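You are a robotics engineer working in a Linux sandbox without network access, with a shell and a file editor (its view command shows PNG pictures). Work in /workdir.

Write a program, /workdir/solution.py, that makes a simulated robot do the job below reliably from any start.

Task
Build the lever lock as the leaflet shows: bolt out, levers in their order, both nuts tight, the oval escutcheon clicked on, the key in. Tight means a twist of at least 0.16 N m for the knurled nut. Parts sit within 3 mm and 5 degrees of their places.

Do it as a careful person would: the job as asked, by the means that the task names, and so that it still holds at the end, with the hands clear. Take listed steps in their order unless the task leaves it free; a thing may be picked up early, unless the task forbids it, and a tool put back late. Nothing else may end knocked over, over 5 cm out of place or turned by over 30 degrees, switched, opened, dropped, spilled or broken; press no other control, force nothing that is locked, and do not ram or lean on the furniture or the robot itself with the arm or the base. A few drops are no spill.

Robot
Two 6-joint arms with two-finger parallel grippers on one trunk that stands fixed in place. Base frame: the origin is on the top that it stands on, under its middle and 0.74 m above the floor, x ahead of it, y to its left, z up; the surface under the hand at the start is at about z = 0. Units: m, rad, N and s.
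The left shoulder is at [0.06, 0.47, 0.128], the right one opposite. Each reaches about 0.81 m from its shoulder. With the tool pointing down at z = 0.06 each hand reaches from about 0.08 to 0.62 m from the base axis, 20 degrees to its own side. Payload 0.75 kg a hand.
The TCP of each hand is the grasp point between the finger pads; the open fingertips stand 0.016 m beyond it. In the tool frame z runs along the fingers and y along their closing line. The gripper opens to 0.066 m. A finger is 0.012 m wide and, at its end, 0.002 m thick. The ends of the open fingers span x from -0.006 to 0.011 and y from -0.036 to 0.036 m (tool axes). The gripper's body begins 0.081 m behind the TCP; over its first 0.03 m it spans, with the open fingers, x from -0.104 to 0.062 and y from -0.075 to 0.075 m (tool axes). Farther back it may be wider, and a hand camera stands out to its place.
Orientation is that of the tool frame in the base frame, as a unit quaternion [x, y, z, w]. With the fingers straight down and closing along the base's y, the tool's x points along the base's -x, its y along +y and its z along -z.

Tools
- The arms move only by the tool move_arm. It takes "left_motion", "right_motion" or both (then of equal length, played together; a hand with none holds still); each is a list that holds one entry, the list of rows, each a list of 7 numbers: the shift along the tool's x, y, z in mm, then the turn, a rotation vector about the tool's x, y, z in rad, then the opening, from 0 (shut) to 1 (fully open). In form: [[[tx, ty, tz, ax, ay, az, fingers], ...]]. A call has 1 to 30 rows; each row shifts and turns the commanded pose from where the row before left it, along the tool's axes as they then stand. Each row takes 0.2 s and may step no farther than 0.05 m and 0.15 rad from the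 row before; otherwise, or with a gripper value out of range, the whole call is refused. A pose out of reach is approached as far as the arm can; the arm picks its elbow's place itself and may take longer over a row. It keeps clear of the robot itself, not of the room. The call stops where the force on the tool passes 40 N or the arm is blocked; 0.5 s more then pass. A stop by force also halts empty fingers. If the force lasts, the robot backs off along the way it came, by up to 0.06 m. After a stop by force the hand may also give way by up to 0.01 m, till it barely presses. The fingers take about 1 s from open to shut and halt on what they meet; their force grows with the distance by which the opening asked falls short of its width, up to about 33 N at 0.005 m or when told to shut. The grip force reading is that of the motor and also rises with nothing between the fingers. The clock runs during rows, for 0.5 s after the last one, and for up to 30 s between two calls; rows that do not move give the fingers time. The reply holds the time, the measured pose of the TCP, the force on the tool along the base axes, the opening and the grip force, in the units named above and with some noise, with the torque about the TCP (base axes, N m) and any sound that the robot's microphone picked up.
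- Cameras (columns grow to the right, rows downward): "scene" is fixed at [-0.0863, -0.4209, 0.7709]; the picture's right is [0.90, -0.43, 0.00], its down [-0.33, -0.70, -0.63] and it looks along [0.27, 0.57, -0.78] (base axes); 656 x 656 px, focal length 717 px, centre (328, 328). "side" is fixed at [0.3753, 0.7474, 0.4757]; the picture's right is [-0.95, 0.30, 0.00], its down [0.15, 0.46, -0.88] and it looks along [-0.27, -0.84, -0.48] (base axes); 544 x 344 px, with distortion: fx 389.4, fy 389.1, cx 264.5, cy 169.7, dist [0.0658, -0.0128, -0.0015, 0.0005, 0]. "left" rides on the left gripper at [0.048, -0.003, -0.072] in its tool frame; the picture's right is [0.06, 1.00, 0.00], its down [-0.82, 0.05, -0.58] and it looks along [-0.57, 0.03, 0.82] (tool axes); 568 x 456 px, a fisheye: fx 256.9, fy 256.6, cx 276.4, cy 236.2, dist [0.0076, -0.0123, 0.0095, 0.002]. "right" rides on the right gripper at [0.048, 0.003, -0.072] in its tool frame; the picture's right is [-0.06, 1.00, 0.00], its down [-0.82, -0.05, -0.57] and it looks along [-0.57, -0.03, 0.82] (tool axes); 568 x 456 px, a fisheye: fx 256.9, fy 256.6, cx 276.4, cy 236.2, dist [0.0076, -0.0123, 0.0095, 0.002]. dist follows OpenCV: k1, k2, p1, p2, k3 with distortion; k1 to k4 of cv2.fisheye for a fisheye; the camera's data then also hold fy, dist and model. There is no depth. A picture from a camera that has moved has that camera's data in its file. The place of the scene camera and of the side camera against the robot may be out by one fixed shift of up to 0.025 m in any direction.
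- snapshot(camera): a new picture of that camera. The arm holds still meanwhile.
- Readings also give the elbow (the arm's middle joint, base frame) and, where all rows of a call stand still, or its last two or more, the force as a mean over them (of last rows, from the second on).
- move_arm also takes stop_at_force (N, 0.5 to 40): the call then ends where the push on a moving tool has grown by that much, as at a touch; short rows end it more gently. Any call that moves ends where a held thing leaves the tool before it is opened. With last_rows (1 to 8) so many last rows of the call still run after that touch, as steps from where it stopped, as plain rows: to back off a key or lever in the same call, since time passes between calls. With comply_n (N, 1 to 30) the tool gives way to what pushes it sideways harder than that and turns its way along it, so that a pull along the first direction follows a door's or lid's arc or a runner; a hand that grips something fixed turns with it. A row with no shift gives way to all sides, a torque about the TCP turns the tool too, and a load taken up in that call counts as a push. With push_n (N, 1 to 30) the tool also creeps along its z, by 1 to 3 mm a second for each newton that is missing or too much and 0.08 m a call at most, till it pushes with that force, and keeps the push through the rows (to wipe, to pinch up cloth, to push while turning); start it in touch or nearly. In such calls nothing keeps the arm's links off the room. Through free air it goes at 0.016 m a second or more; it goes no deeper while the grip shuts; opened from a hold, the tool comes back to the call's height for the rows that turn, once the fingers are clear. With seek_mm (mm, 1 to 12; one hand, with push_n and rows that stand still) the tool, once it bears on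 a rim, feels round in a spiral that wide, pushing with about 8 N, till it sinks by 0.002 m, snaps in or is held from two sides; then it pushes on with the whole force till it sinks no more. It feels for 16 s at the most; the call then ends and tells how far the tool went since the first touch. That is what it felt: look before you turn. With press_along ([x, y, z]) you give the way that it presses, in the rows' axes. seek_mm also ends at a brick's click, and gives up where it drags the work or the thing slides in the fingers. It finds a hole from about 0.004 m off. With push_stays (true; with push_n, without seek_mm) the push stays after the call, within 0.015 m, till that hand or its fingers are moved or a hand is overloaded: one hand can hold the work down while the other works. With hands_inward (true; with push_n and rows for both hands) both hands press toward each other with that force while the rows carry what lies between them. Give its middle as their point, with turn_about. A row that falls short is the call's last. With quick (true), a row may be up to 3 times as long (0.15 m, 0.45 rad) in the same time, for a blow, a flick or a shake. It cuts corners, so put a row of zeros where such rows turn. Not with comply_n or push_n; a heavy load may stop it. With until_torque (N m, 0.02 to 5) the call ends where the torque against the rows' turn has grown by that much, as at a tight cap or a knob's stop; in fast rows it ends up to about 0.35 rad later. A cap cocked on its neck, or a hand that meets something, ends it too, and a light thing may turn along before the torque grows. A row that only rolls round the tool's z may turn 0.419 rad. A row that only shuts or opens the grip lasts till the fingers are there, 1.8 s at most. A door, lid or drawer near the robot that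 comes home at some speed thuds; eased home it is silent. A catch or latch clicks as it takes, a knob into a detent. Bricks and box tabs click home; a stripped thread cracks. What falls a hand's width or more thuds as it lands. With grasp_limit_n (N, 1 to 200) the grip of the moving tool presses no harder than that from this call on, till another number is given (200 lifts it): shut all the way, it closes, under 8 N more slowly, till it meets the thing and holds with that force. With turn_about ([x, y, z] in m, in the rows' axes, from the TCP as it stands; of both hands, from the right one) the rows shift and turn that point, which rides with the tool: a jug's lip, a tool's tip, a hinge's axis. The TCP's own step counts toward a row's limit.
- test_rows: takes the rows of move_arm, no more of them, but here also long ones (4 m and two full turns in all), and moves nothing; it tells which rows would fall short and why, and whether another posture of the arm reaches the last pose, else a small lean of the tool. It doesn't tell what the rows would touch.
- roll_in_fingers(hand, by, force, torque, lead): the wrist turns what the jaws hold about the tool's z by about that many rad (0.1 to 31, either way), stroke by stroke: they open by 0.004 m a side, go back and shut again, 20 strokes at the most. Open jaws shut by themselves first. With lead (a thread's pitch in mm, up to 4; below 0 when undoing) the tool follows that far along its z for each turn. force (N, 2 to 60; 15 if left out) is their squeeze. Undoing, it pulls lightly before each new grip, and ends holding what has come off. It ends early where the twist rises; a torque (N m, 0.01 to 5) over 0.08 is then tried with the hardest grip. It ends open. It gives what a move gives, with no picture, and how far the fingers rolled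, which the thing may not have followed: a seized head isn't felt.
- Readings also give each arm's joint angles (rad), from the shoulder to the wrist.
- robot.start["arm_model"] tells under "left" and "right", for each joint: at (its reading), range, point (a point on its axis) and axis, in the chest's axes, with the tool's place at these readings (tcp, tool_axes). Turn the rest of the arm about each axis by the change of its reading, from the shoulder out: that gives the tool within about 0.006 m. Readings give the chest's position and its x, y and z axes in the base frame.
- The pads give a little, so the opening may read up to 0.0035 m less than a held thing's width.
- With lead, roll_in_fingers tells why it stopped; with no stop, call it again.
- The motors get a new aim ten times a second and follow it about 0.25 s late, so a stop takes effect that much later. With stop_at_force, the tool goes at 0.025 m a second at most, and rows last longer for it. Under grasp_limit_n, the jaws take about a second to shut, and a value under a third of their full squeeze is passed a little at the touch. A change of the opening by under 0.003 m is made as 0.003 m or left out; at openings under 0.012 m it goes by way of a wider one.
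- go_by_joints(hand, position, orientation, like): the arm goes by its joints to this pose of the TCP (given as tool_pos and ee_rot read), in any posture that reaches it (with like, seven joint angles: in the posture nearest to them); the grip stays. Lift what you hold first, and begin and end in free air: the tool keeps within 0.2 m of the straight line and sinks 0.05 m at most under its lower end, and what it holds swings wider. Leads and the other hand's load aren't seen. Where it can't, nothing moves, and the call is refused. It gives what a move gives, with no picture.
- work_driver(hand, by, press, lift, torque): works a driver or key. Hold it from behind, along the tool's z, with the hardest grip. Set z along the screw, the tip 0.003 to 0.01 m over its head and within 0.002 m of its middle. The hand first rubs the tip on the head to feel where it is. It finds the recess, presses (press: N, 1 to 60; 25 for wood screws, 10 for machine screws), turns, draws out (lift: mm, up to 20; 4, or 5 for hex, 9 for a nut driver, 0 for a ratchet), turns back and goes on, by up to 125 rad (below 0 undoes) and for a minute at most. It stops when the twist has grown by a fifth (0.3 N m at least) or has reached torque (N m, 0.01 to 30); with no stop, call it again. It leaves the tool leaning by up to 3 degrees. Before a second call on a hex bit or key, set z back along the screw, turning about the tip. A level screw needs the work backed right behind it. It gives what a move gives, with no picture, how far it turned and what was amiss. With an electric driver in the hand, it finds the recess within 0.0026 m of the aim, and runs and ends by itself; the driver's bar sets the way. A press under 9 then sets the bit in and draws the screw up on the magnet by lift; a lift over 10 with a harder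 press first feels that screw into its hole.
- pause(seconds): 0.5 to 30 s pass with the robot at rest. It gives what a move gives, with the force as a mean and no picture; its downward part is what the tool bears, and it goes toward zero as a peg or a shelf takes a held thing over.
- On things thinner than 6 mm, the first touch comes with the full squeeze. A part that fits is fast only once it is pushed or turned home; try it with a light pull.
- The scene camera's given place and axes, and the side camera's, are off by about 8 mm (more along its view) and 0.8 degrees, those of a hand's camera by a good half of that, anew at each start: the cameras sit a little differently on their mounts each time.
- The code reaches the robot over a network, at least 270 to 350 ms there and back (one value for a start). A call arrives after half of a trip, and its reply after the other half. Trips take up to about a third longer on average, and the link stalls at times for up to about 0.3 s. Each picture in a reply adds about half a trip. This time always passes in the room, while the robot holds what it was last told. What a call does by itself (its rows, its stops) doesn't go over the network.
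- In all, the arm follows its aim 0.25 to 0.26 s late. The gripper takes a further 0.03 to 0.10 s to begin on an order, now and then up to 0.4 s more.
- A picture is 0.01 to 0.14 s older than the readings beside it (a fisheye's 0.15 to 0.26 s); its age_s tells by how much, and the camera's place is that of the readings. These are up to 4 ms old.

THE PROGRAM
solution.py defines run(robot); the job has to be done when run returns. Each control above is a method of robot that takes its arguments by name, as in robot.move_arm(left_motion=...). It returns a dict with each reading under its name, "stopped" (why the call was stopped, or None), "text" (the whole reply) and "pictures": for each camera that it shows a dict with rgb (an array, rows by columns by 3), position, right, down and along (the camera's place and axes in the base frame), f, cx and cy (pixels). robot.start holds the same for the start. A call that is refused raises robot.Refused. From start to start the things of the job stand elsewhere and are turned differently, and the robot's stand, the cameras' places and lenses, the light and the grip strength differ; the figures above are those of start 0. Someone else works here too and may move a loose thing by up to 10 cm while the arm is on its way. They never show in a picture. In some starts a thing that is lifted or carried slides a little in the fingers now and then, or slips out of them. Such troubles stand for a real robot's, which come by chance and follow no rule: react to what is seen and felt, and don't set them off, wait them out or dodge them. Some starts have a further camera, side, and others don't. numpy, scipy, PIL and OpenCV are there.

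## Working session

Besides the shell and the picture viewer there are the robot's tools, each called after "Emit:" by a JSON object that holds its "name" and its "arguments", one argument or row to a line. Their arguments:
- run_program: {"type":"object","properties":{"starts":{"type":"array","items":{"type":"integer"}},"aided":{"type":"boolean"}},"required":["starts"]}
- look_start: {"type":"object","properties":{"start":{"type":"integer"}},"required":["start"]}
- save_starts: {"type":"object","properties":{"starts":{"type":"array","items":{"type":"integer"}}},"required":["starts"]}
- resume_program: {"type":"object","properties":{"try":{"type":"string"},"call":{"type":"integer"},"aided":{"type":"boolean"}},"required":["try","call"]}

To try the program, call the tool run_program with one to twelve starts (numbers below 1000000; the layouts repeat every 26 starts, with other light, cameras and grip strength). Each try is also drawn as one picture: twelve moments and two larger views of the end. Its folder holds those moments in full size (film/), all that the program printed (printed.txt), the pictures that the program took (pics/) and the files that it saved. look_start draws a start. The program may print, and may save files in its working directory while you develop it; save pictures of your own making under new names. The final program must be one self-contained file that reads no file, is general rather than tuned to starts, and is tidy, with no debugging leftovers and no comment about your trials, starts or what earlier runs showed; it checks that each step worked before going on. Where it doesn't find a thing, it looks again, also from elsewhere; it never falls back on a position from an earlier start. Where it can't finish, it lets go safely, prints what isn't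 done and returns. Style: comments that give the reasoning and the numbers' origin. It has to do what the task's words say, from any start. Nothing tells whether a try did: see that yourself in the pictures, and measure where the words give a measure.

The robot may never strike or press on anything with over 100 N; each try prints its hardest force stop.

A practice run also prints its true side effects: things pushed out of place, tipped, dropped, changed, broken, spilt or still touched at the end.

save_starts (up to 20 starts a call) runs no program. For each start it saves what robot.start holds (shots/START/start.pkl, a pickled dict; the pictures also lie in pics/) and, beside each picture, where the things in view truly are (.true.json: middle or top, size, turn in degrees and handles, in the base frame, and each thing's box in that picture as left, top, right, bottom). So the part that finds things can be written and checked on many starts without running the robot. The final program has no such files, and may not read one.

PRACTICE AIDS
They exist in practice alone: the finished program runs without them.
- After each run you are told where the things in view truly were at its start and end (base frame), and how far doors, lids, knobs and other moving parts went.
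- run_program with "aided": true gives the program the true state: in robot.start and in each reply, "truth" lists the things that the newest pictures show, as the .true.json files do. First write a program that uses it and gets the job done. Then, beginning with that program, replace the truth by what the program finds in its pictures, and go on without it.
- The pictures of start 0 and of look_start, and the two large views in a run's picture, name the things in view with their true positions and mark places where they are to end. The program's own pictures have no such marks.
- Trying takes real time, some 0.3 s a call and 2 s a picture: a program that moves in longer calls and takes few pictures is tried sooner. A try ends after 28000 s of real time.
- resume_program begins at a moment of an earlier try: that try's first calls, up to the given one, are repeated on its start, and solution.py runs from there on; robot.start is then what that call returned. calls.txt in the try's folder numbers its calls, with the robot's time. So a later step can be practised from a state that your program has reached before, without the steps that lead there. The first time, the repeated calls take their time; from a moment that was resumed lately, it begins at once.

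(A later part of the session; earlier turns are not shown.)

```bash
cd /workdir && cat src/b_view.py src/h_search.py
```

```text
# --------------------------------------------------------------------------------------
# Pictures, and fitting a shape's edges to them
# --------------------------------------------------------------------------------------

class View:
    """One picture with its lens and the camera's pose (right, down, along)."""

    def __init__(self, picture):
        self.rgb = picture["rgb"].astype(np.float32)
        axes = np.column_stack([picture["right"], picture["down"], picture["along"]])
        self.pose = pose(1000 * np.asarray(picture["position"]), Rotation.from_matrix(axes).as_matrix())
        self.focal = np.array([picture["f"], picture.get("fy", picture["f"])])
        self.centre = np.array([picture["cx"], picture["cy"]])
        self.fisheye = picture.get("model") == "fisheye"
        self.dist = np.asarray(picture.get("dist", np.zeros(5)), float)
        self.smoothed = cv2.GaussianBlur(self.rgb, (0, 0), 0.6)
        self.maps = {}
        self.free = np.ones(self.rgb.shape[:2], np.uint8)      # 0 where nothing can be seen
        if self.fisheye:
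            self.free[:] = 0                                    # the lens fills a circle only
            cv2.circle(self.free, tuple(int(c) for c in self.centre), 272, 1, -1)
        self.free[:3] = self.free[-3:] = self.free[:, :3] = self.free[:, -3:] = 0

    @property
    def eye(self):
        return self.pose[:3, 3]

    def bend(self, angle):
        return angle * np.polyval(np.r_[self.dist[3::-1], 1], angle ** 2)

    def project(self, points):
        P = (np.asarray(points, float) - self.eye) @ self.pose[:3, :3]
        if self.fisheye:
            r = np.maximum(np.hypot(P[..., 0], P[..., 1]), 1e-9)
            flat = P[..., :2] * (self.bend(np.minimum(np.arctan2(r, P[..., 2]), 1.6)) / r)[..., None]
        else:
            flat = P[..., :2] / np.maximum(P[..., 2:], 1e-3)
            r2 = np.minimum((flat ** 2).sum(-1, keepdims=True), 2)
            flat = flat * (1 + self.dist[0] * r2 + self.dist[1] * r2 ** 2)
        return flat * self.focal + self.centre

    def rays(self, pixels):
        flat = (np.asarray(pixels, float) - self.centre) / self.focal
        r = np.maximum(np.linalg.norm(flat, axis=-1, keepdims=True), 1e-9)
        if self.fisheye:
            table = np.linspace(0, 1.6, 400)
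            angle = np.interp(r, self.bend(table), table)
        else:
            table = np.linspace(0, 1.4, 400)
            angle = np.arctan(np.interp(r, table * (1 + self.dist[0] * table ** 2 + self.dist[1] * table ** 4), table))
        return np.concatenate([flat / r * np.sin(angle), np.cos(angle)], -1) @ self.pose[:3, :3].T

    def on_level(self, pixels, z):
        rays = self.rays(pixels)
        return self.eye + rays * (z - self.eye[2]) / np.minimum(rays[..., 2:], -1e-3)

    def sample(self, image, pixels, how=cv2.INTER_LINEAR):
        grid = np.asarray(pixels, np.float32)
        flat = grid.reshape(len(grid), -1, 2)
        return cv2.remap(image, flat, None, how).reshape(grid.shape[:-1] + image.shape[2:])

    def is_free(self, pixels):
        return self.sample(self.free, pixels, cv2.INTER_NEAREST) > 0

    def edge_maps(self, spread):
        """Edge strength (0 to 1) in eight directions, each widened by `spread` pixels."""
        if spread not in self.maps:
            level = self.smoothed.mean(2) + 40
            gx, gy = (cv2.Sobel(self.smoothed, cv2.CV_32F, i, 1 - i, scale=1 / 8) / level[..., None]
                      for i in (1, 0))
            xx, xy, yy = (gx * gx).mean(2), (gx * gy).mean(2), (gy * gy).mean(2)
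            strength = np.sqrt(np.hypot(xx - yy, 2 * xy))
            strength = strength ** 2 / (strength ** 2 + 0.035 ** 2) * self.free
            angle = np.arctan2(2 * xy, xx - yy)
            maps = []
            for k in range(8):
                along = strength * np.maximum(np.cos(angle - k * np.pi / 4), 0) ** 2
                maps.append(cv2.GaussianBlur(widen(along.astype(np.float32), spread), (0, 0), 0.4 + spread / 2))
            self.maps[spread] = np.array(maps)
        return self.maps[spread]

    def outline(self, shape, T, others=()):
        """The shape's visible samples: their indices, pixels, normals in the picture and weights."""
        index = np.flatnonzero(shape.seen_from(carry(inverse(T), self.eye)))
        points = carry(T, shape.points[index])
        pixels = self.project(points)
        keep = self.is_free(pixels) if len(index) else np.zeros(0, bool)
        lifted = points + 0.5 * unit(self.eye - points)
        for other, place in others:
            back = inverse(place)
            keep[keep] = ~other.hides(carry(back, lifted[keep]), carry(back, self.eye))
        index, points, pixels = index[keep], points[keep], pixels[keep]
        tangents = shape.tangents[index] @ T[:3, :3].T
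        along = unit(self.project(points + 0.2 * tangents) - pixels)
        broadside = np.linalg.norm(np.cross(tangents, unit(self.eye - points)), axis=1)
        return index, pixels, along[:, ::-1] * (1, -1), shape.weights[index] * broadside

    def matches(self, outline, slides, spread):
        """For each slide of an outline over the picture (one for all its samples, or one for
        each), the weight of the samples that lie on edges."""
        _, pixels, normals, weights = outline
        maps, stride = self.edge_maps(spread), len(pixels) // 200 + 1
        way = np.round(np.arctan2(normals[::stride, 1], normals[::stride, 0]) * 8 / np.pi).astype(int) % 8
        at = np.round(pixels[::stride] + slides.reshape(len(slides), -1, 2)[:, ::stride]).astype(int)
        at = np.clip(at, 0, (maps.shape[2] - 1, maps.shape[1] - 1))
        return maps[way, at[..., 1], at[..., 0]] @ weights[::stride] * stride

    def trace(self, pixels, normals, reach):
        """Looks `reach` pixels to both sides of each pixel for the likeliest edge. Gives its
        offset, its strength (0 to 1) and which way it turns brighter."""
        steps = np.arange(-reach - 1.5, reach + 1.6, 0.5)
        along = normals[:, ::-1] * (1, -1)
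        line = pixels[:, None] + normals[:, None] * steps[:, None]
        profile = sum(self.sample(self.smoothed, line + k * along[:, None]) for k in (-1, 0, 1)) / 3
        slope = profile[:, 2:] - profile[:, :-2]
        steep = np.sqrt((slope ** 2).mean(2))
        strength = steep / (profile[:, 1:-1].mean(2) + 40)
        strength = strength ** 2 / (strength ** 2 + 0.03 ** 2) * self.is_free(line[:, 1:-1])
        peak = (steep[:, 1:-1] >= steep[:, :-2]) & (steep[:, 1:-1] > steep[:, 2:])
        merit = peak * strength[:, 1:-1] * steep[:, 1:-1] ** 0.3 * np.exp(-(steps[2:-2] / (reach + 0.5)) ** 2)
        rows, best = np.arange(len(pixels)), merit.argmax(1) + 1
        left, mid, right = (steep[rows, best + k] for k in (-1, 0, 1))
        offset = steps[best + 1] + 0.25 * np.clip((right - left) / np.maximum(2 * mid - left - right, 1e-6), -1, 1)
        found = strength[rows, best] * (merit.max(1) > 0)
        return offset, found, slope[rows, best].mean(1) / np.maximum(mid, 1e-6)

    def evidence(self, shape, T, others):
        """How many pixels more of the shape's edges are found than chance, which finds 0.4 of
        them, would give. Edges that fall together in the picture count once."""
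        index, pixels, normals, weights = self.outline(shape, T, others)
        if not len(index):
            return 0.0
        offset, found, _ = self.trace(pixels, normals, 1.5)
        lengths = weights * shape.spacing * self.focal[0] / np.linalg.norm(carry(T, shape.points[index]) - self.eye, axis=1)
        apart = pixels[:, None] - pixels
        near = np.exp(-((apart * normals).sum(2) / 2.5) ** 2 - (cross2(apart, normals) / 5) ** 2) * (normals @ normals.T) ** 8
        crowd = near @ lengths / (5 * np.sqrt(np.pi))
        return (lengths / np.maximum(crowd, 1)) @ (found * np.exp(-(offset / 1.2) ** 2) - 0.4)


class Fit:
    """A fitted pose, its covariance, how much of the shape's visible edges was found there
    (0 to 1), and how many samples that rests on."""

    def __init__(self, T, cov, support=0.0, count=0.0):
        self.pose, self.cov, self.support, self.count = T, cov, support, count
        self.rating = support


def fit(shape, start, views, cov, reaches=(4, 3, 2, 1.5), prior=None, others=()):
    """Moves the shape till its edges lie on those in the pictures. `cov` tells how far, in the
    shape's own axes, the pose is expected to differ from `prior`. A seventh unknown takes up
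    glare, which makes bright faces look a fraction of a pixel wider all round."""
    T, glare = start, 0.0
    prior = start if prior is None else prior
    pull = np.eye(7) / 0.4 ** 2
    pull[:6, :6] = np.linalg.inv(cov)
    for reach in reaches:
        traces = []
        for view in views:
            index, pixels, normals, weights = view.outline(shape, T, others)
            if len(index):
                offset, found, sign = view.trace(pixels, normals, reach)
                aims = (pixels * normals).sum(1) + offset
                traces.append((view, shape.points[index], normals, aims, weights, found, sign))
        if not traces:
            return Fit(prior, cov)
        for _ in range(3):
            H, g = pull.copy(), -pull @ np.r_[as_step(inverse(prior) @ T), glare]
            support = count = 0.0
            for view, points, normals, aims, weights, found, sign in traces:
                at = (view.project(carry(T, points + 0.05 * np.eye(4, 3)[:, None])) * normals).sum(2)
                across = (at[:3] - at[3]).T / 0.05
                J = np.c_[across, np.radians(np.cross(points, across)), -sign]
                miss = aims - at[3] + glare * sign
                # Neighbouring samples err together, so each counts as if it were off by a pixel.
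                w = weights * found / (1 + (miss / (0.3 * reach + 0.1)) ** 2) ** 2
                H += J.T @ (J * w[:, None])
                g += J.T @ (w * miss)
                support += (weights * found * np.exp(-(miss / 1.2) ** 2)).sum()
                count += weights.sum()
            step = np.linalg.solve(H, g)
            T, glare = T @ as_pose(step[:6]), glare + step[6]
    return Fit(T, np.linalg.inv(H)[:6, :6], support / max(count, 1e-6), count)


def sweep(view, shape, poses, radius, spread=2, others=(), keep=4):
    """Slides the shape, at each of the poses, up to `radius` pixels over the picture. Gives the
    best (score, pose); a slide is taken as a swing of the pose about the camera."""
    steps = np.arange(-(radius // spread) * spread, radius + 1, spread)
    slides = grid(steps, steps, [0])[:, :2]
    results = []
    for T in poses:
        outline = _, pixels, _, weights = view.outline(shape, T, others)
        if len(pixels) < 8:
            continue
        scores = view.matches(outline, slides, spread) / weights.sum()
        middle = pixels.mean(0)
        a, b = view.rays(np.array([middle, middle + slides[scores.argmax()]]))
        swing = pose(axes=Rotation.from_rotvec(np.cross(a, b)).as_matrix())
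        results.append((scores.max(), pose(view.eye) @ swing @ pose(-view.eye) @ T))
    return sorted(results, key=lambda result: -result[0])[:keep]


def slide(views, shape, T, radius):
    """Slides the shape level by up to `radius` mm, in all views at once; gives the best (score, pose)."""
    steps = np.linspace(-radius, radius, 13)
    shifts, middle = grid(steps, steps, [0]), carry(T, shape.middle)
    scores, count = 0, 10
    for view in views:
        outline = view.outline(shape, T)
        if len(outline[0]):
            spread = int(np.clip(round(0.8 * radius / 6 * view.focal[0] / np.linalg.norm(view.eye - middle)), 1, 4))
            scores = scores + view.matches(outline, view.project(middle + shifts) - view.project(middle), spread)
            count += outline[3].sum()
    return np.max(scores) / count, pose(shifts[np.argmax(scores)]) @ T

# --------------------------------------------------------------------------------------
# Searching: what stands out from the bare board and table, and which part lies there how
# --------------------------------------------------------------------------------------

def beyond_board(points):
    x, y = points[..., 0], points[..., 1]
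    return np.maximum.reduce([BOARD[0] - x, x - BOARD[1], BOARD[2] - y, y - BOARD[3]])


# Places all over the work area, 2 mm apart, at half the height of a part that lies there.
SPOTS = grid(np.arange(-240, 290, 2.0), np.arange(-440, 380, 2.0), [6]).reshape(410, 265, 3)
SPOTS[..., 2] += TABLE * (beyond_board(SPOTS) > 0)

# Colours as logarithms of brightness, red / green and green / blue, against the grey table:
# the usual value and its spread, as measured in hand pictures under many lights.
WOOD, GLARE = np.array([0, 0.15, 0.18]), np.array([0.55, 0, -0.04])
PAINT = (0.35, 0.2, 0.17)
COLOURS = {"red": ((0.1, 0.62, 0.02), PAINT), "white": (GLARE, PAINT), "blue": ((0.03, -0.3, -0.44), PAINT),
           "black": ((-0.4, 0.03, 0), PAINT), "green": ((-0.08, -0.52, 0.38), PAINT), "purple": ((0.1, 0.34, -0.53), PAINT),
           "steel": ((0.3, 0, -0.04), (0.7, 0.1, 0.12)), "blued": ((-0.25, 0, -0.07), (0.7, 0.08, 0.09)),
           "brass": ((-0.05, 0.15, 0.48), (0.5, 0.12, 0.16))}


def likeness(colour, name):
    """From 0 to 1. Glare washes a paint out in part, and brass altogether."""
    usual, spread = COLOURS[name]
    return np.max([(1 - 0.6 * wash) * np.exp(-(((colour - usual - wash * (GLARE - usual)) / spread) ** 2).sum(-1))
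                   for wash in ((0, 0.33, 0.66, 1) if name == "brass" else (0, 0.3))], axis=0)


def silhouette(view, things):
    covered = np.zeros_like(view.free)
    for shape, T in things:
        for prism in shape.prisms:
            pixels = np.round(16 * np.clip(view.project(carry(T, prism.corners)), -999, 1999)).astype(np.int32)
            n = len(pixels) // 2
            for face in [pixels[n:]] + [pixels[[i, (i + 1) % n, (i + 1) % n + n, i + n]] for i in range(n)]:
                cv2.fillPoly(covered, [face], 1, shift=4)
    return covered


class Foreground:
    """For each pixel of a view: its colour, how much it stands out from the bare ground
    (0 to 1), and whether it shows a place at which a loose part could be."""

    def __init__(self, view, ground):
        height, width = view.free.shape
        pixels = grid(np.arange(width), np.arange(height), [0]).reshape(height, width, 3)[..., :2]
        upper, lower = (view.on_level(pixels, z) for z in (0, TABLE))
        board = beyond_board(upper) < 0
        near = (view.free > 0) & (np.linalg.norm(lower - view.eye, axis=2) < 2.2 * (view.eye[2] - TABLE))
        self.open = near.copy()
        for z in (TABLE + 1, 0, 15, 30, 50, 70, 95, 120, 150):
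            cells = np.clip(view.on_level(pixels, z)[..., :2] - Relief.CORNER, 0, (859, 1239)).astype(int)
            self.open &= (ground[cells[..., 1], cells[..., 0]] < z) | (board & (z < 0))
        light = np.log(view.smoothed + 8)
        colour = np.dstack([light.mean(2), light[..., 0] - light[..., 1], light[..., 1] - light[..., 2]])
        surfaces = [(self.open & board, WOOD), (self.open & ~board & (beyond_board(lower) > 0), 0 * WOOD)]
        most, own = max(surfaces, key=lambda surface: surface[0].sum())
        self.colour = colour = colour - (np.median(colour[most], axis=0) - own).astype(np.float32)
        differences, wide = [], (int(560 / view.eye[2] ** 0.5),) * 2
        for surface, bare in surfaces:
            bare = np.median(colour[surface], axis=0) if surface.sum() > 3000 else bare
            # Shadows are soft, so the bare ground's colour is the local mean of what is like it.
            for limits in ((0.5, 0.08, 0.12), (0.2, 0.05, 0.07), (0.12, 0.04, 0.05)):
                like = (surface & (np.abs(colour - bare) < limits).all(2))[..., None].astype(np.float32)
                total, count = (cv2.blur(cv2.blur(image, wide), wide) for image in (colour * like, like))
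                bare = (total + 0.01 * bare) / (count[..., None] + 0.01)
            off = (colour - bare) / (0.25, 0.05, 0.06)
            off[..., 0] = np.maximum(off[..., 0], -0.55 * off[..., 0])      # darker may be a shadow
            differences.append((off ** 2).sum(2))
        # Along the board's edge, either ground will do, and so will the wood of its dark side.
        side = (((colour - WOOD) / (1.5, 0.1, 0.12)) ** 2).sum(2) + 9 * (colour[..., 0] > WOOD[0] + 0.15)
        edge = (beyond_board(upper) > -4) & (np.minimum(beyond_board(upper), beyond_board(lower)) < 4)
        difference = np.where(edge, np.minimum.reduce([*differences, side]), np.where(board, *differences))
        self.stands_out = (difference ** 2 / (difference ** 2 + 1)).astype(np.float32)
        # The board's own edges would speak for any long, thin part, so they are not counted.
        self.view = copy.copy(view)
        self.view.free, self.view.maps = view.free.copy(), {}
        for z, level in ((0, upper), (TABLE, lower)):
            self.view.free[(np.abs(beyond_board(level)) < (view.eye[2] - z) / 130) & ((z == 0) | ~board)] = 0


def top_view(foregrounds, things):
    """The foregrounds laid together over SPOTS, without the things that are known: how much
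    each spot stands out, and its colour."""
    total, colour, count = 0, 0, 1e-3
    for foreground in foregrounds:
        view = foreground.view
        unknown = (foreground.open & (widen(silhouette(view, things), 2) == 0)).astype(np.float32)
        pixels = view.project(SPOTS)
        weight = view.sample(unknown, pixels) * unit(view.eye - SPOTS)[..., 2] ** 3
        total = total + weight * view.sample(foreground.stands_out, pixels)
        colour = colour + weight[..., None] * view.sample(foreground.colour, pixels)
        count = count + weight
    return total / (count + 0.05), colour / count[..., None]


def find_leaflet(views):
    """The middle and direction of the leaflet's foot. Of all places for it, this is the one at
    which its white margin is the most brighter than what lies just outside."""
    def contrast(poses, inner, outer):
        total = 0
        for view in views:
            light = np.log(view.smoothed.min(2) + 8)
            a, b = (view.project(np.array([carry(T, points) for T in poses])) for points in (inner, outer))
            total = total + (np.clip(view.sample(light, a) - view.sample(light, b), -0.4, 0.4)
                             * view.is_free(a) * view.is_free(b)).sum(1)
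        return total

    def placed(x, y, yaw):
        return shift(x, y, TABLE) @ turn(Z, yaw)

    slope = unit((LEAFLET[0], 0, LEAFLET[2]))
    foot = grid([0], np.arange(-150, 151, 10), [0])
    feet = grid(np.arange(130, 290, 2), [0], np.arange(-15, 15.1, 0.75))
    x, _, yaw = feet[contrast([placed(*place) for place in feet], foot + 4 * slope, foot - 4 * X).argmax()]
    sides = np.array([up * slope + side * LEAFLET[1] / 2 * Y for up in range(5, 100, 5) for side in (1, -1)])
    inward = -np.sign(sides * Y)
    feet = [(*carry(placed(x, 0, yaw), along * Y)[:2], yaw) for along in range(-130, 131, 2)]
    return feet[contrast([placed(*place) for place in feet], sides + 4 * inward, sides - 4 * inward).argmax()]


def candidates(part, stands_out, colour, count):
    """The spots that look most like the part's mark."""
    size = np.clip(np.ptp(part.shape.corners[:, :2], axis=0).min() / 6, 2.5, 12)
    merit = cv2.GaussianBlur((stands_out * likeness(colour, part.colour)).astype(np.float32), (0, 0), size)
    merit -= 0.5 * cv2.GaussianBlur(merit, (0, 0), 3 * size)
    peaks = np.argwhere((merit == widen(merit, 9)) & (merit > 0.04))
    spots = [SPOTS[i, j] for i, j in sorted(peaks, key=lambda peak: -merit[tuple(peak)])[:count]]
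    # Standing in its holder, the key is too thin and too tall to show in a view from the top.
    return [np.r_[HOLDER, 40.0]] * (part.name == "key") + spots


def postures(part, spot, relief):
    """The ways in which the part may lie at the spot, in groups of (how far it may be tilted from
    them, poses): flat in each of its rests, or leaning on the board's edge."""
    at_edge = abs(beyond_board(spot)) < np.ptp(part.shape.corners, axis=0).max() / 2 + 5
    edge = np.cross(Z, [beyond_board(spot + way) - beyond_board(spot) for way in (X, Y, Z)])
    levels = relief.under(spot + grid([-12, 0, 12], [-12, 0, 12], [0]), 2)
    levels = {*levels[levels < 42], *((0.0, TABLE) if at_edge else ())} or {TABLE}      # higher is the robot
    for rest in part.rests:
        turns = [turn(Z, yaw) @ rest for yaw in range(0, 360 // (len(part.alike) if abs(rest[2, 2]) > 0.5 else 1), 10)]
        for level in levels:
            yield 1, [part.lying(turned, spot, level) for turned in turns]
        if at_edge:
            yield 6, [part.lying(turn(edge, lean) @ turned, spot, TABLE) for turned in turns for lean in (9, 20, 31)]


def unrest(part, T, relief):
    """By how many mm the part would be sunk into what is under it, or hang in the air."""
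    points = carry(T, part.shape.skin)
    clear = points[:, 2] - relief.under(points, 2)
    sunk, hanging = (relief.under(points, -2) - points[:, 2]).max(), clear.min()
    if tilt_of(part.nearest_rest(T)) > 6:
        # A leaning part has to touch something higher up, too.
        hanging = max(hanging, clear[points[:, 2] - clear > points[:, 2].min() + 2].min(initial=6))
    return max(sunk - 1, 0) + max(hanging - 1, 0)


def rate(part, found, foregrounds, relief, things):
    """Rates a fit by its edges, by how much more its silhouette stands out than a narrow ring
    round it, by the colour at its mark, by stray edges on its plain faces, and by whether the
    part could rest like that. A part rates 0.65 to 1.2, an empty place below 0.45."""
    inside, outside, colours, strays = [], [], [np.full(10, 0.3)], [np.zeros(40)]
    mark = Shape([Prism(box(-7, 7, -7, 7), -3, 0, rims="t")]), found.pose @ pose(part.mark)
    for foreground in foregrounds:
        view = foreground.view
        own = silhouette(view, [(part.shape, found.pose)])
        ring = (widen(own, 5) > widen(own, 1)) & (silhouette(view, things) == 0)
        inside.append(foreground.stands_out[(own > 0) & foreground.open])
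        outside.append(foreground.stands_out[ring & foreground.open])
        colours.append(likeness(foreground.colour[(own & silhouette(view, [mark]) > 0) & foreground.open], part.colour))
        index, pixels, _, _ = view.outline(part.shape, found.pose)
        pixels, drawn = np.round(pixels).astype(np.int32), 1 - own
        drawn[pixels[:, 1], pixels[:, 0]] = 1
        if part.shape.painted[index].any():     # what painted lines enclose may be patterned
            cv2.fillConvexPoly(drawn, cv2.convexHull(pixels[part.shape.painted[index]]), 1)
        strays.append(view.edge_maps(0).max(0)[(widen(drawn, 3) == 0) & (view.free > 0)])
    inside, outside, colour, stray = (sum(map(np.sum, values)) / max(sum(map(len, values)), 1)
                                      for values in (inside, outside, colours, strays))
    found.rating = (found.support + 0.5 * (inside - outside - stray) - 2 * max(0.25 - colour, 0)
                    - 0.04 * unrest(part, found.pose, relief))
    return found


def examine(part, spot, foregrounds, relief, things):
    """Rated fits of the part at the spot, best first."""
    around = spot + grid([-20, 0, 20], [-20, 0, 20], [0])
    clear = [(f.view.sample(np.float32(f.open), f.view.project(around)).mean() ** 3 / np.linalg.norm(f.view.eye - spot) ** 2, f)
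             for f in foregrounds]
    best = max(quality for quality, _ in clear)
    foregrounds = [f for quality, f in sorted(clear, key=lambda item: -item[0])[:3] if quality >= 0.15 * best]
    views = [f.view for f in foregrounds]
    things = [(shape, T) for shape, T in things if np.linalg.norm(carry(T, shape.corners) - spot, axis=1).min() < 100]
    radius = np.clip(np.ptp(part.shape.corners, axis=0)[:2].min() / 4 + 9, 12, 24)
    guesses = []
    for tilt, poses in postures(part, spot, relief):
        slid = [slide(views[:2], part.shape, T, radius) for T in poses]
        slid = [(score - 0.02 * unrest(part, T, relief), T, tilt) for score, T in slid]
        guesses += sorted(slid, key=lambda guess: -guess[0])[:3]
    fits = []
    for _, T, tilt in sorted(guesses, key=lambda guess: -guess[0])[:12]:
        cov = doubt((4, 4, 1 + 0.3 * tilt, tilt, tilt, 6), pose(part.shape.middle, T[:3, :3].T))
        found = fit(part.shape, T, views, cov, (5, 4, 3, 2, 1.5), others=things)
        fits.append(rate(part, found, foregrounds, relief, things))
    return sorted(fits, key=lambda found: -found.rating)
```

```bash
cd /workdir && cat src/z_log.py ex/late.py ex/full.py mk.sh sec.sh sub.py; ls; ls ex; cat dev.py
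```

```text
import pickle,time,traceback
np.set_printoptions(precision=2, suppress=True, linewidth=170)
LOG=[]; NOTES=[]; CTX={'tag':'','t0':time.time()}
def note(*a):
    s=' '.join(str(x) for x in a); NOTES.append(f"[{len(LOG)}] "+s)
_print=print
def print(*a): note('PRINT',*a); _print(f'[{len(LOG)}]',*a)
class Spy:
    def __init__(s,r): s.r=r; s.start=r.start; s.Refused=r.Refused; s.n=0; CTX['truth']=r.start.get('truth')
    def __getattr__(s,k):
        f=getattr(s.r,k)
        def call(**a):
            t=time.time()
            if t-CTX['t0']>CTX.get('budget',6000): raise RuntimeError('budget')
            rep=f(**a); s.n+=1
            e={kk:v for kk,v in rep.items() if kk!='pictures'}
            e['pictures']={c:{**p,'rgb':cv2.imencode('.png',p['rgb'])[1]} for c,p in rep['pictures'].items()}
            LOG.append(dict(kind=k,args=a,rep=e,tag=CTX['tag'],t0=t-CTX['t0'],t1=time.time()-CTX['t0']))
            if k=='snapshot': CTX['truth']=rep.get('truth')
            if rep.get('stopped'): note('STOPPED',k,rep['stopped'])
            if rep.get('heard'): note('HEARD',rep['heard'])
            if k=='roll_in_fingers': note('rolled',rep.get('fingers rolled'),rep.get('strokes'))
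            if 'push_n' in a: note('push',a['push_n'],rep['left_tool_pos'],rep['left_mean force'])
            return rep
        return call
def true_of(part):
    n={'bolt':'lock bolt','cap':'lock cap','nut':'knurled nut','escutcheon':'oval escutcheon','key':'six-lever key'}.get(part.name,part.name.replace(' lever','-tipped lever'))
    T=[t for t in (CTX['truth'] or []) if t['name']==n]
    if not T or 'C' not in CTX: return None
    for t in CTX['truth']:
        if t['name']=='lever lock case': CTX['C']=np.r_[np.array(t['centre'][:2])*1000,12]; CTX['Cy']=wrap(t['yaw']+90)
    a=CTX.get('Cy',0); a=a if abs(a)<20 else 0
    return [(turn(Z,-a)[:3,:3]@(np.array(t['centre'])*1000-CTX['C']),wrap(t['yaw']+90-a),t['tilt']) for t in T]
def tr(part,T):
    ts=true_of(part)
    if not ts or T is None: return ''
    m=carry(T,part.shape.middle); t=min(ts,key=lambda t:np.linalg.norm(t[0]-m))
    return f"| err {np.round(m-t[0],1)} yaw {wrap(yaw_of(T)-t[1]):.1f} tilt {tilt_of(T):.1f}/{t[2]}"
def where(part): return 'None' if part.pose is None else f'{np.round(part.middle,1)} y{yaw_of(part.pose):.0f} t{tilt_of(part.pose):.0f}'
def hook(cls,name,after,before=None):
    f=getattr(cls,name) if isinstance(cls,type) else cls[name]
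    def g(*a,**k):
        if before: before(*a,**k)
        r=f(*a,**k)
        if after: after(r,*a,**k)
        return r
    if isinstance(cls,type): setattr(cls,name,g)
    else: cls[name]=g
G=globals()
def _look(view,scene,arm):
    LOG[-1].update(cam=view.pose.copy(),tool=arm.tool,opening=arm.opening,hand=arm.hand,mount=arm.mount,q=arm.q.copy(),parts=[None if p.pose is None else p.pose.copy() for p in scene.parts],fits=[],leaflet=scene.leaflet,state=arm.state.copy(),hold=arm.hold if arm.held else None)
hook(Scene,'look',_look); hook(Scene,'find_case',_look)
_learn=Arm.learn
def learn(arm,view,world):
    T=arm.tool; _learn(arm,view,world); note(f'  world {world.support:.2f} n{world.count:.0f} jump',as_step(inverse(T)@arm.tool))
Arm.learn=learn
def keep(scene,part,T,s):
    for e in LOG[::-1]:
        if 'fits' in e: e['fits'].append((scene.parts.index(part),T.copy(),s)); break
def _track(f,scene,part,view,guess,*a,**k):
    keep(scene,part,f.pose,f.support)
    note(f'  track {part.name} {f.support:.2f} n{f.count:.0f} d',as_step(inverse(guess)@f.pose),tr(part,f.pose))
hook(Scene,'track',_track)
_fit=fit
def fit(*a,**k):
    f=_fit(*a,**k); CTX.setdefault('fits',[]).append(f); del CTX['fits'][:-20]; return f
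def _hand(r,scene,arm):
    p=arm.held; f=[f for f in CTX['fits'] if f.pose is p.pose][0]; keep(scene,p,p.pose,f.support)
    note(f'  hand {p.name} {f.support:.2f} n{f.count:.0f}','SLID' if arm.anchor is not CTX['anchor'] else '','d',as_step(inverse(CTX['hold'])@arm.hold),'seat',as_step(inverse(p.seat)@p.pose),tr(p,p.pose))
hook(G,'check_hand',_hand,lambda scene,arm:CTX.update(hold=arm.hold,anchor=arm.anchor))
def _examine(fs,part,spot,F,*a):
    note(f'  examine {part.name} at',np.round(spot),len(F),[(float(round(f.rating,2)),int(tilt_of(f.pose))) for f in fs[:4]],tr(part,fs[0].pose if fs else None))
hook(G,'examine',_examine)
hook(G,'search',lambda r,scene,part,*a:note('search',part.name,where(part)))
hook(G,'inspect',lambda r,scene,part:(note('inspect',part.name,r,where(part)),r and keep(scene,part,part.pose,1)))
_rate=rate
def rate(*a):
    f=_rate(*a); CTX['rating']=f.rating; return f
hook(G,'check_place',lambda r,scene,arm,part,first:first and note(f'  rating {CTX["rating"]:.2f}'))
hook(G,'plan',lambda t,scene,part:note('take None') if t is None else note('take',t.arm.hand,f'{t.cost:.1f} lean {lean_of(part.pose@t.alike@t.hold):.0f}',as_step(t.hold),t.opening,None if t.put is None else as_step(t.put),f'{time.time()-CTX["tp"]:.1f}s'),lambda *a:CTX.update(tp=time.time()))
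hook(G,'seating',None)
for _n in ('pick','set_down','lead_in','wiggle','check_seat','screw_down','click_on','put_away','find'): hook(G,_n,None,lambda *a,_n=_n,**k:note('--',_n))
def _assemble(scene,part):
    CTX['tag']=part.name; note('=====',part.name,int(time.time()-CTX['t0']),'s')
    if len(LOG): open('notes.txt','w').write('\n'.join(NOTES)+'\n')
hook(G,'assemble',None,_assemble)
_follow=Arm.follow
def follow(arm,path,*a,**k):
    q0=arm.q.copy(); s0=arm.slack.copy(); r=_follow(arm,path,*a,**k); T=arm.tool_at(path[-1]); A=arm.tool
    LOG[-1].update(q0=q0,goal=np.array(path[-1]),q1=arm.q.copy(),band=arm.band.copy(),slack0=s0,touching=k.get('touching',False),hand=arm.hand)
    note(f'move {gap(arm.tool_at(q0),T)[0]:.1f} miss',A[:3,3]-T[:3,3],f'{gap(A,T)[1]:.2f}deg F',LOG[-1]['rep'][arm.hand+'_wrist_force'],f'open {arm.opening:.1f}'); return r
Arm.follow=follow
hook(Arm,'grip',lambda r,arm,o:note('grip',round(o,1),f'-> {arm.opening:.1f}',LOG[-1]['rep'][arm.hand+'_finger_force']))
hook(Arm,'press',lambda r,arm,n:note('push',n,arm.tool[:3,3],LOG[-1]['rep'].get('left_mean force')))
work=run
def run(robot):
    spy=Spy(robot); t=CTX['t0']=time.time()
    C=[t for t in robot.start.get('truth') or [] if t['name']=='lever lock case']
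    if C: CTX['C']=np.r_[np.array(C[0]['centre'][:2])*1000,12]
    try: work(spy)
    except Exception: note(traceback.format_exc()); _print(traceback.format_exc()[-700:])
    finally:
        pickle.dump(LOG,open('log.pkl','wb')); open('notes.txt','w').write('\n'.join(NOTES)+'\n'); _print('calls',len(LOG),'secs',int(time.time()-t))
def work(robot):
    CTX['budget']=2700
    scene = Scene(robot); survey(scene); bad=[]
    for part in [scene.parts[i] for i in (9,10,12,13,11)]:
        ok=assemble(scene, part)
        if not ok:
            bad.append(part.name)
            for arm in scene.arms: put_away(scene, arm)
        if part.name=='cap':
            if not ok: break
            scene.fix(part)
    for arm in scene.arms:
        put_away(scene, arm); scene.park(arm)
    print('BAD',bad)
def work(robot):
    scene = Scene(robot); survey(scene); bad=[]
    for part in scene.parts:
        ok=assemble(scene, part)
        if not ok:
            bad.append(part.name)
            for arm in scene.arms: put_away(scene, arm)
        if part.name=='cap':
            if not ok: break
            scene.fix(part)
    for arm in scene.arms:
        put_away(scene, arm); scene.park(arm)
    print('BAD',bad)
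#!/bin/bash
# mk.sh [experiment]: build solution.py
cd /workdir
if [ -z "$1" ]; then cat src/[a-y]_*.py > solution.py; else cat src/[a-y]_*.py src/z_log.py ex/$1.py > solution.py; fi
python3 -m py_compile solution.py && wc -l solution.py
#!/bin/bash
# sec.sh run from to [grep -v pattern]
awk -v a=$2 -v b=$3 '{n=substr($1,2,length($1)-2)+0; if (n>=a && n<=b) print}' runs/$1/notes.txt | grep -v "${4:-world}" | sed 's/  */ /g' | cut -c1-${5:-170}
def sub(f,a,b,n=1):
    import glob
    f=glob.glob('/workdir/src/'+f+'*')[0]
    s=open(f).read(); assert s.count(a)>=1,(f,a); assert n==0 or s.count(a)==1,('many',f,a); open(f,'w').write(s.replace(a,b))
__pycache__
anch5.py
cams5.pkl
cams5b.pkl
case_fit.pkl
case_fit2.pkl
case_fit3.pkl
dev.py
ex
fg.py
finger.pkl
inhand.pkl
inhand2.pkl
inhand_r0.pkl
inhand_r1.pkl
logs.py
m_bolt.py
m_case.py
m_case2.py
m_case3.py
m_finger.py
m_parts.py
mk.sh
mont.py
o1
o14
o2
old
pics
runs
s1.py
s10.py
s11.py
s12.py
s13.py
s14.py
s15.py
s16.py
s17.py
s2.py
s3.py
s4.py
s5.py
s5b.py
s6.py
s7.py
s8.py
s9.py
s9b.py
sec.sh
sh.py
shots
solution.py
src
start0
sub.py
t.py
t2.py
t3.py
t4.py
t5.py
t6.py
t8.pkl
truth.py
v
e1.py
e2.py
e3.py
full.py
late.py
probe.py
import pickle,glob,sys,os
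_src=sorted(glob.glob('/workdir/src/[a-y]_*.py'))
for _f in _src: exec(compile(open(_f).read(),_f,'exec'))
from mont import mont
from logs import pics,bgr
np.set_printoptions(precision=2, suppress=True, linewidth=170)
def rect(v,T,x0,x1,y0,y1,sc=8,grid=10):
    """top view of plane z=0 of frame T; picture up = +x, left = +y"""
    xs=np.arange(x1,x0,-1/sc); ys=np.arange(y1,y0,-1/sc)
    P=np.stack([*np.meshgrid(xs,ys,indexing='ij'),np.zeros((len(xs),len(ys)))],-1)
    im=v.sample(v.rgb,v.project(carry(T,P)),cv2.INTER_CUBIC)
    im=np.ascontiguousarray(np.clip(im,0,255).astype(np.uint8)[:,:,::-1])
    if grid:
        o=im.copy()
        for x in np.arange(np.ceil(x0/grid)*grid,x1,grid):
            r=int(round((x1-x)*sc)); cv2.line(o,(0,r),(im.shape[1],r),(0,0,255),1); cv2.putText(im,str(int(x)),(0,r-2),0,0.45,(255,255,0),1)
        for y in np.arange(np.ceil(y0/grid)*grid,y1,grid):
            c=int(round((y1-y)*sc)); cv2.line(o,(c,0),(c,im.shape[0]),(0,0,255),1); cv2.putText(im,str(int(y)),(c+2,12),0,0.45,(255,255,0),1)
        im=cv2.addWeighted(im,0.7,o,0.3,0)
    return im
def overlay(v,items,sc=3,crop=None,rot=True,pad=15):
    im=cv2.resize(np.clip(v.rgb,0,255).astype(np.uint8)[:,:,::-1],None,fx=sc,fy=sc,interpolation=cv2.INTER_CUBIC)
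    allp=[]
    cols=[(0,0,255),(255,0,255),(0,255,0),(255,255,0),(0,255,255)]
    for k,(sh,T) in enumerate(items):
        s=sh.seen_from(carry(inverse(T),v.eye))
        uv=v.project(carry(T,sh.points[s]))
        if k==0: allp=uv
        for u in uv: cv2.circle(im,tuple(int(round(c*4)) for c in np.clip((u+0.5)*sc-0.5,-1e4,1e4)),4,cols[k%5],-1,cv2.LINE_AA,2)
    if crop is True:
        lo=np.maximum(allp.min(0)-pad,0);hi=allp.max(0)+pad; crop=(lo[0],lo[1],hi[0],hi[1])
    if crop is not None:
        x0,y0,x1,y1=[int(c*sc) for c in crop]; im=im[y0:y1,x0:x1]
    return cv2.rotate(im,cv2.ROTATE_180) if rot else im
def zoom(v,crop,sc=4,grid=20):
    x0,y0,x1,y1=crop
    im=cv2.resize(np.clip(v.rgb[y0:y1,x0:x1],0,255).astype(np.uint8)[:,:,::-1],None,fx=sc,fy=sc,interpolation=cv2.INTER_CUBIC)
    for x in range(-(-x0//grid)*grid,x1,grid):
        c=int((x-x0+0.5)*sc); cv2.putText(im,str(x),(c+2,12),0,0.45,(255,255,0),1)
        for y in range(-(-y0//grid)*grid,y1,grid):
            r=int((y-y0+0.5)*sc); cv2.drawMarker(im,(c,r),(0,0,255),cv2.MARKER_CROSS,7)
    for y in range(-(-y0//grid)*grid,y1,grid):
        cv2.putText(im,str(y),(0,int((y-y0+0.5)*sc)-2),0,0.45,(255,255,0),1)
    return im
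def dark_mask(v,th=62):
    """crude finger mask for offline work"""
    g=cv2.GaussianBlur(v.rgb,(0,0),1.0)
    m=((g.max(2)<th)&((g[...,1]-g[...,0])<4)).astype(np.uint8)
    m=cv2.morphologyEx(m,cv2.MORPH_OPEN,np.ones((5,5),np.uint8))
    n,l=cv2.connectedComponents(m)
    keep=set(l[:,0])|set(l[:,-1])|set(l[-1]); keep.discard(0)
    return np.isin(l,list(keep))
def common_mask(V,th=0.85):
    med=np.percentile(np.array([v.rgb.max(2) for v in V]),75,axis=0)
    m=(med<75).astype(np.uint8)
    m=cv2.dilate(m,np.ones((7,7),np.uint8))
    for v in V: v.free[m>0]=0
def bundle(make,params,free,obs,rounds=(2,1.5,1.5),fixpose=False,verbose=True,psig=3.0,slack=None,skip=()):
    """make(params,counts)->Shape ; obs: list of [view,T,others]; refines params[free] and each T"""
    p0=dict(params); params=dict(params); glare=np.zeros(len(obs)); T0=[o[1].copy() for o in obs]
    for reach in rounds:
        S=make(params,None)
        dS=[]
        for k in free:
            q=dict(params); q[k]+=0.02; dS.append((make(q,S.counts).points-S.points)/0.02)
        dS=np.array(dS).reshape(len(free),len(S.points),3)
        tr=[]
        for v,T,oth in obs:
            idx,px,n,w=v.outline(S,T,oth); off,f,sg=v.trace(px,n,reach)
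            tr.append((idx,n,(px*n).sum(1)+off,w*f,sg))
        dp=np.zeros(len(free)); N=len(free)+7*len(obs)
        for it in range(5):
            H=np.zeros((N,N)); g=np.zeros(N); rms=[]
            pts=S.points+np.tensordot(dp,dS,1)
            for j,(o,(idx,n,aim,w,sg)) in enumerate(zip(obs,tr)):
                v,T,_=o; P=pts[idx]; at=v.project(carry(T,P))
                ac=np.stack([((v.project(carry(T,P+0.05*a))-at)*n).sum(1) for a in (X,Y,Z)],1)/0.05
                J=np.c_[(dS[:,idx]*ac).sum(2).T,ac,np.radians(np.cross(P,ac)),-sg]
                r=aim-(at*n).sum(1)+glare[j]*sg
                ww=w/(1+(r/(0.3*reach+0.1))**2)**2
                ii=np.r_[np.arange(len(free)),len(free)+7*j+np.arange(7)]
                H[np.ix_(ii,ii)]+=J.T@(J*ww[:,None]); g[ii]+=J.T@(ww*r)
                sl=np.r_[[1e-3]*6 if fixpose else (slack if slack is not None else [50]*6),0.4]
                jj=ii[-7:]; H[jj,jj]+=1/sl**2; g[jj]-=np.r_[as_step(inverse(T0[j])@T),glare[j]]/sl**2
                rms.append(np.sqrt((ww*r*r).sum()/max(ww.sum(),1e-6)))
            for i,k in enumerate(free):
                H[i,i]+=1/psig**2; g[i]-=(params[k]+dp[i]-p0[k])/psig**2
            st=np.linalg.solve(H,g); dp+=st[:len(free)]
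            for j,o in enumerate(obs):
                s=st[len(free)+7*j:][:7]; o[1]=o[1]@as_pose(s[:6]); glare[j]+=s[6]
        for i,k in enumerate(free): params[k]+=dp[i]
    sg=np.sqrt(np.diag(np.linalg.inv(H)))
    if verbose:
        print(' '.join(f"{k}={params[k]:.2f}({sg[i]:.2f})" for i,k in enumerate(free)))
        print('rms',np.array(rms),'glare',glare)
    return params
def tool(rep,h='left'): return pose(1000*np.array(rep[h+'_tool_pos']),Rotation.from_quat(rep[h+'_ee_rot']).as_matrix())
def joints(rep,h='left'): return np.array(rep[h+'_joint angles'])[MOVING]
def startof(s): return pickle.load(open(f'/workdir/shots/{s}/start.pkl','rb'))
def plot(series,size=(560,380),title=''):
    """series: list of (x,y) arrays"""
    im=np.full((size[1],size[0],3),255,np.uint8); xs=np.concatenate([s[0] for s in series]); ys=np.concatenate([s[1] for s in series])
    x0,x1,y0,y1=xs.min(),xs.max(),np.nanmin(ys),np.nanmax(ys); x1+=1e-9; y1+=1e-9
    f=lambda x,y:(int(45+(x-x0)/(x1-x0)*(size[0]-55)),int(size[1]-25-(y-y0)/(y1-y0)*(size[1]-50)))
    def ticks(a,b):
        st=10**np.floor(np.log10((b-a)/4)); st*=[m for m in (1,2,5,10) if (b-a)/st/m<9][0]; return np.arange(np.ceil(a/st)*st,b,st)
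    for t in ticks(x0,x1): cv2.line(im,f(t,y0),f(t,y1),(220,220,220)); cv2.putText(im,'%g'%round(t,6),(f(t,y0)[0]-10,size[1]-8),0,.4,(0,0,0))
    for t in ticks(y0,y1): cv2.line(im,f(x0,t),f(x1,t),(220,220,220)); cv2.putText(im,'%g'%round(t,6),(2,f(x0,t)[1]+4),0,.4,(0,0,0))
    for k,(x,y) in enumerate(series):
        c=[(200,0,0),(0,0,220),(0,150,0),(180,0,180),(0,150,200),(0,0,0)][k%6]
        for i in range(len(x)):
            cv2.circle(im,f(x[i],y[i]),2,c,-1)
            if i: cv2.line(im,f(x[i-1],y[i-1]),f(x[i],y[i]),c,1,cv2.LINE_AA)
    cv2.putText(im,title,(50,15),0,.5,(0,0,0)); return im
def handviews(run,hand=None,pick=None):
    """calibrated views: returns list of (tag,hand,view,last,mount); view.pose = read tool @ true mount"""
    P=pics(run); M={}; out=[]
    for c in ('left','right'):
        Q=[p for p in P if p[1]==c and p[3][c+'_opening']>0.045]
        fs=[]
        for tag,_,p,last in Q[::max(1,len(Q)//4)]:
            v=View(p); f=find_fingers(v,tool(last,c),last[c+'_opening']*1000); fs.append((f.support,inverse(f.pose)@v.pose))
        if fs: M[c]=max(fs,key=lambda x:x[0])[1]
    for i,(tag,c,p,last) in enumerate(P):
        if c not in M or (hand and c!=hand) or (pick is not None and i not in pick): continue
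        v=View(p); v.given=v.pose; T=tool(last,c); v.pose=T@M[c]; blank_fingers(v,T,last[c+'_opening']*1000)
        out.append((tag,c,v,last,M[c]))
    return out
def log(run):
    if isinstance(run,int): run=os.path.basename(sorted(glob.glob('/workdir/runs/%03d_*'%run))[0])
    return pickle.load(open(f'/workdir/runs/{run}/log.pkl','rb'))
def viewof(e):
    (c,p),=e['rep']['pictures'].items()
    v=View({**p,'rgb':cv2.imdecode(p['rgb'],1)})
    if 'cam' in e: v.pose=e['cam'].copy(); blank_fingers(v,e['tool'],e['opening'])
    return v
def img(v,sc=1): return cv2.rotate(cv2.resize(v.rgb.astype(np.uint8)[:,:,::-1],None,fx=sc,fy=sc,interpolation=cv2.INTER_CUBIC),cv2.ROTATE_180)
KIT=kit(); WORLD=Shape(fixture_prisms()+board_prisms())
def show(e,sc=2,crop=None,world=False):
    v=viewof(e); items=[(KIT[i].shape,T) for i,T,s in e.get('fits',[])]
    if world or not items: items.append((WORLD,np.eye(4)))
    return overlay(v,items,sc,crop,pad=40)
def views(run): return [(e,viewof(e)) for e in log(run) if 'cam' in e]
NAMES={'bolt':'lock bolt','cap':'lock cap','nut':'knurled nut','escutcheon':'oval escutcheon','key':'six-lever key'}
def tname(n): return NAMES.get(n,n.replace(' lever','-tipped lever'))
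def truths(L):
    """name -> list of (centre in world, yaw, tilt), first seen in the log"""
    T={}
    for e in L:
        for t in e['rep'].get('truth') or []:
            l=T.setdefault(t['name'],[])
            if (t['name']=='knurled nut' and all(np.linalg.norm(np.array(t['centre'])-u['centre'])>0.01 for u in l)) or not l: l.append(t)
    C=np.r_[np.array(T['lever lock case'][0]['centre'][:2])*1000,12]
    return {n:[(np.array(t['centre'])*1000-C,wrap(t['yaw']+90),t.get('tilt',0)) for t in l] for n,l in T.items()}
def crop_at(v,P,r=30,size=240):
    u=v.project(P); d=np.linalg.norm(P-v.eye); k=r*257/d
    if not v.is_free(u[None])[0]: return None
    M=np.array([[-2*k/size,0,u[0]+k],[0,-2*k/size,u[1]+k]])
    return cv2.warpAffine(v.rgb.astype(np.uint8)[:,:,::-1].copy(),M,(size,size),flags=cv2.INTER_CUBIC|cv2.WARP_INVERSE_MAP)
RUNS=[f'013_start{s}' for s in range(6)]+[f'014_start{s}' for s in (6,13,15,18,19,20,21,28,29,30)]
class FakeRobot:
    def __init__(s,n): s.start=startof(n if os.path.exists(f'/workdir/shots/{n}') else n%26)
def offline(run):
    L=log(run); n=int(run.split('start')[1]); sc=Scene(FakeRobot(n)); V=[(e,viewof(e)) for e in L if 'cam' in e]
    for a in sc.arms:
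        E=[e for e,v in V if e['hand']==a.hand]
        if E: e=E[0]; a.mount=e['mount']; a.state[:3]=0; 
    C=np.array((211,80,12) if n%26 in (0,1,6,10,11,13,20,22,23,24) else (261,130,12))
    for a in sc.arms: a.state[:3]=-C
    return sc,V,truths(L)
def state_at(run,n,L=None):
    """the Scene as it was at call number n (1-based, as in the notes)"""
    L=L or log(run); s=int(run.split('start')[1]); sc=Scene(FakeRobot(s))
    for e in L[:n]:
        if 'cam' in e:
            a=sc.left if e['hand']=='left' else sc.right
            a.mount=e['mount']; a.state=e['state'].copy(); a.q_seen=e['q'].copy(); sc.leaflet=e['leaflet']
            for p,T in zip(sc.parts,e['parts']): p.pose=None if T is None else T.copy()
            for i,T,_ in e['fits']: sc.parts[i].pose=T.copy()
        if 'left_tool_pos' in e['rep']:
            for a in sc.arms: a.read(e['rep'])
    return sc
```

```bash
cd /workdir && ./sec.sh 020_start10 85 126 'world\|examine' 200 | head -60; cat sh.py
```

```text
[85] hand nut 0.72 n66 d [-0.4 0.05 0.16 0.11 0.26 -0.06] seat [ 0.26 0.96 5.72 -0.42 -0.01 -149.96] | err [0.3 1. 0.7] yaw 139.0 tilt 0.3/0
[85] -- screw_down
[86] rolled 16.755 6
[87] track nut 0.70 n81 d [ 0.31 0.74 -0.04 -1.46 -0.75 -0.38] | err [1.2 0.9 0.5] yaw -178.4 tilt 1.6/0
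[88] move 4.7 miss [-1.02 -2.77 0.16] 0.48deg F [-0.1, -1.0, 0.2] open 36.7
[89] move 3.0 miss [-0.32 -0.37 -1.24] 0.29deg F [-0.9, 0.8, -0.8] open 36.7
[90] rolled 15.708 6
[91] track nut 0.70 n81 d [ 0.32 0.77 -0.15 -1.34 -1.17 -0.36] | err [-0.7 1.7 0.4] yaw 1.6 tilt 1.8/0
[92] move 5.5 miss [ 0.63 -0.54 -1.55] 0.52deg F [1.5, -1.8, 0.5] open 34.4
[93] move 1.8 miss [-0.54 1.2 -0.67] 0.45deg F [-1.1, -0.1, 0.9] open 34.4
[94] move 1.5 miss [-0.17 -0.42 0.15] 0.13deg F [0.5, -0.2, -0.7] open 34.4
[95] STOPPED roll_in_fingers the twist at the wrist rose to the torque asked for
[95] rolled 5.952 4
[96] track nut 0.66 n81 d [ 0.18 0.52 -0.99 -0.76 -1.55 -0.06] | err [-0. 0.6 -0.4] yaw -11.1 tilt 1.7/0
[97] move 3.8 miss [-1.2 1.63 -2.27] 0.43deg F [-0.3, 2.0, -0.8] open 34.2
[98] move 3.0 miss [ 0.18 -0.87 -0.14] 0.25deg F [-0.2, -1.4, -0.9] open 34.2
[99] STOPPED roll_in_fingers the twist at the wrist rose to the torque asked for
[99] rolled 0.995 2
[100] track nut 0.66 n81 d [ 0.18 0.39 1.2 -0.18 0.04 -0.05] | err [0.2 0.4 1.2] yaw -6.0 tilt 0.2/0
[101] move 35.0 miss [-1.02 0.61 -2.22] 0.30deg F [-0.9, -1.0, -0.3] open 34.7
[102] grip 66.0 -> 65.8 0.1
[102] -- check_seat
[103] track nut 0.77 n82 d [ 0.09 0.35 0.74 -0.48 -0.13 0.16] | err [0.1 0.4 0.7] yaw -5.8 tilt 0.5/0
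[103] ===== escutcheon 1173 s
[103] take left 8.5 lean 0 [ 3.15 0. 15. 0. 180. 0. ] 49 None 0.1s
[103] -- pick
[104] move 248.5 miss [ 3.83 -0.16 -1.53] 0.91deg F [-1.2, 3.6, -0.1] open 48.7
[105] track escutcheon 0.96 n120 d [-12.85 -1.29 -0.57 0.11 0.42 0.12] | err [ 0.2 1.3 -1.5] yaw -180.0 tilt 0.4/0
[105] rating 1.06
[105] PRINT Trouble: no clear way for the left hand
[105] -- put_away
[106] grip 52.7 -> 52.6 0.1
[107] move 5.0 miss [0.28 0.94 0.5 ] 0.43deg F [-0.4, 4.3, -1.2] open 52.6
[107] -- put_away
[107] -- find
[108] move 9.2 miss [-0.83 -1.73 -5.41] 0.28deg F [0.0, -3.8, 0.4] open 65.8
[109] inspect escutcheon True [-106.6 -134.9 11.1] y90 t0
[109] take None
[109] PRINT Trouble: no way to take the escutcheon
[109] -- put_away
[110] grip 69.8 -> 65.8 0.0
[111] move 5.0 miss [ 0.24 0.52 -1.91] 0.17deg F [-0.1, -1.7, -0.2] open 65.8
[111] -- put_away
[111] -- find
[112] move 2.4 miss [ 1.13 0.42 -2.53] 0.29deg F [0.0, 0.2, 0.4] open 65.8
[113] inspect escutcheon True [-106.5 -134.7 11.1] y90 t0
[113] take None
[113] PRINT Trouble: no way to take the escutcheon
[113] -- put_away
[114] grip 69.8 -> 65.8 0.1
[115] move 5.0 miss [ 0.12 0.54 -0.01] 0.31deg F [-0.5, -0.9, 0.3] open 65.8
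[115] -- put_away
[115] -- find
[116] move 3.3 miss [ 0.03 -1.37 -1.29] 0.18deg F [0.6, -4.7, -0.2] open 65.8
[117] inspect escutcheon True [-106.5 -135. 11.2] y90 t0
[117] take None
[117] PRINT Trouble: no way to take the escutcheon
[117] -- put_away
[118] grip 69.8 -> 65.8 0.0
[119] move 5.0 miss [ 0.32 -0.35 0.5 ] 0.11deg F [0.5, -1.6, -0.2] open 65.8
"""sh.py run:n[,n..] ... [-r raw] : fits drawn, cropped"""
from dev import *
ims=[]; raw='-r' in sys.argv; sc=3; cols=3; W=520
for a in sys.argv[1:]:
    if a.startswith('-c'): cols=int(a[2:])
    if a.startswith('-w'): W=int(a[2:])
for a in sys.argv[1:]:
    if a[0]=='-': continue
    r,ns=a.split(':'); L=log(r)
    for n in map(int,ns.split(',')):
        e=L[n-1]; v=viewof(e); items=[(KIT[i].shape,T) for i,T,s in e.get('fits',[])][-1:]
        if items and '-f' not in sys.argv:
            uv=v.project(carry(items[0][1],items[0][0].corners)); c=(uv.min(0)+uv.max(0))/2; h=min(max(np.ptp(uv,axis=0).max()/2+20,50),225)
            c=np.clip(c,h,np.array([568,456])-h); crop=(c[0]-h,c[1]-h,c[0]+h,c[1]+h)
        else: crop=(56,0,512,456); h=228
        k=W/(2*h)
        for it in ([[]] if raw else [])+[items or [(WORLD,np.eye(4))]]:
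            im=cv2.resize(overlay(v,it,k,crop),(W,W)); cv2.putText(im,f'{r[4:]}:{n}',(4,16),0,0.55,(0,255,255),2); ims.append(im)
while len(ims)%cols: ims.append(ims[0]*0)
cv2.imwrite('v/a.png',np.vstack([np.hstack(ims[i:i+cols]) for i in range(0,len(ims),cols)]))
```

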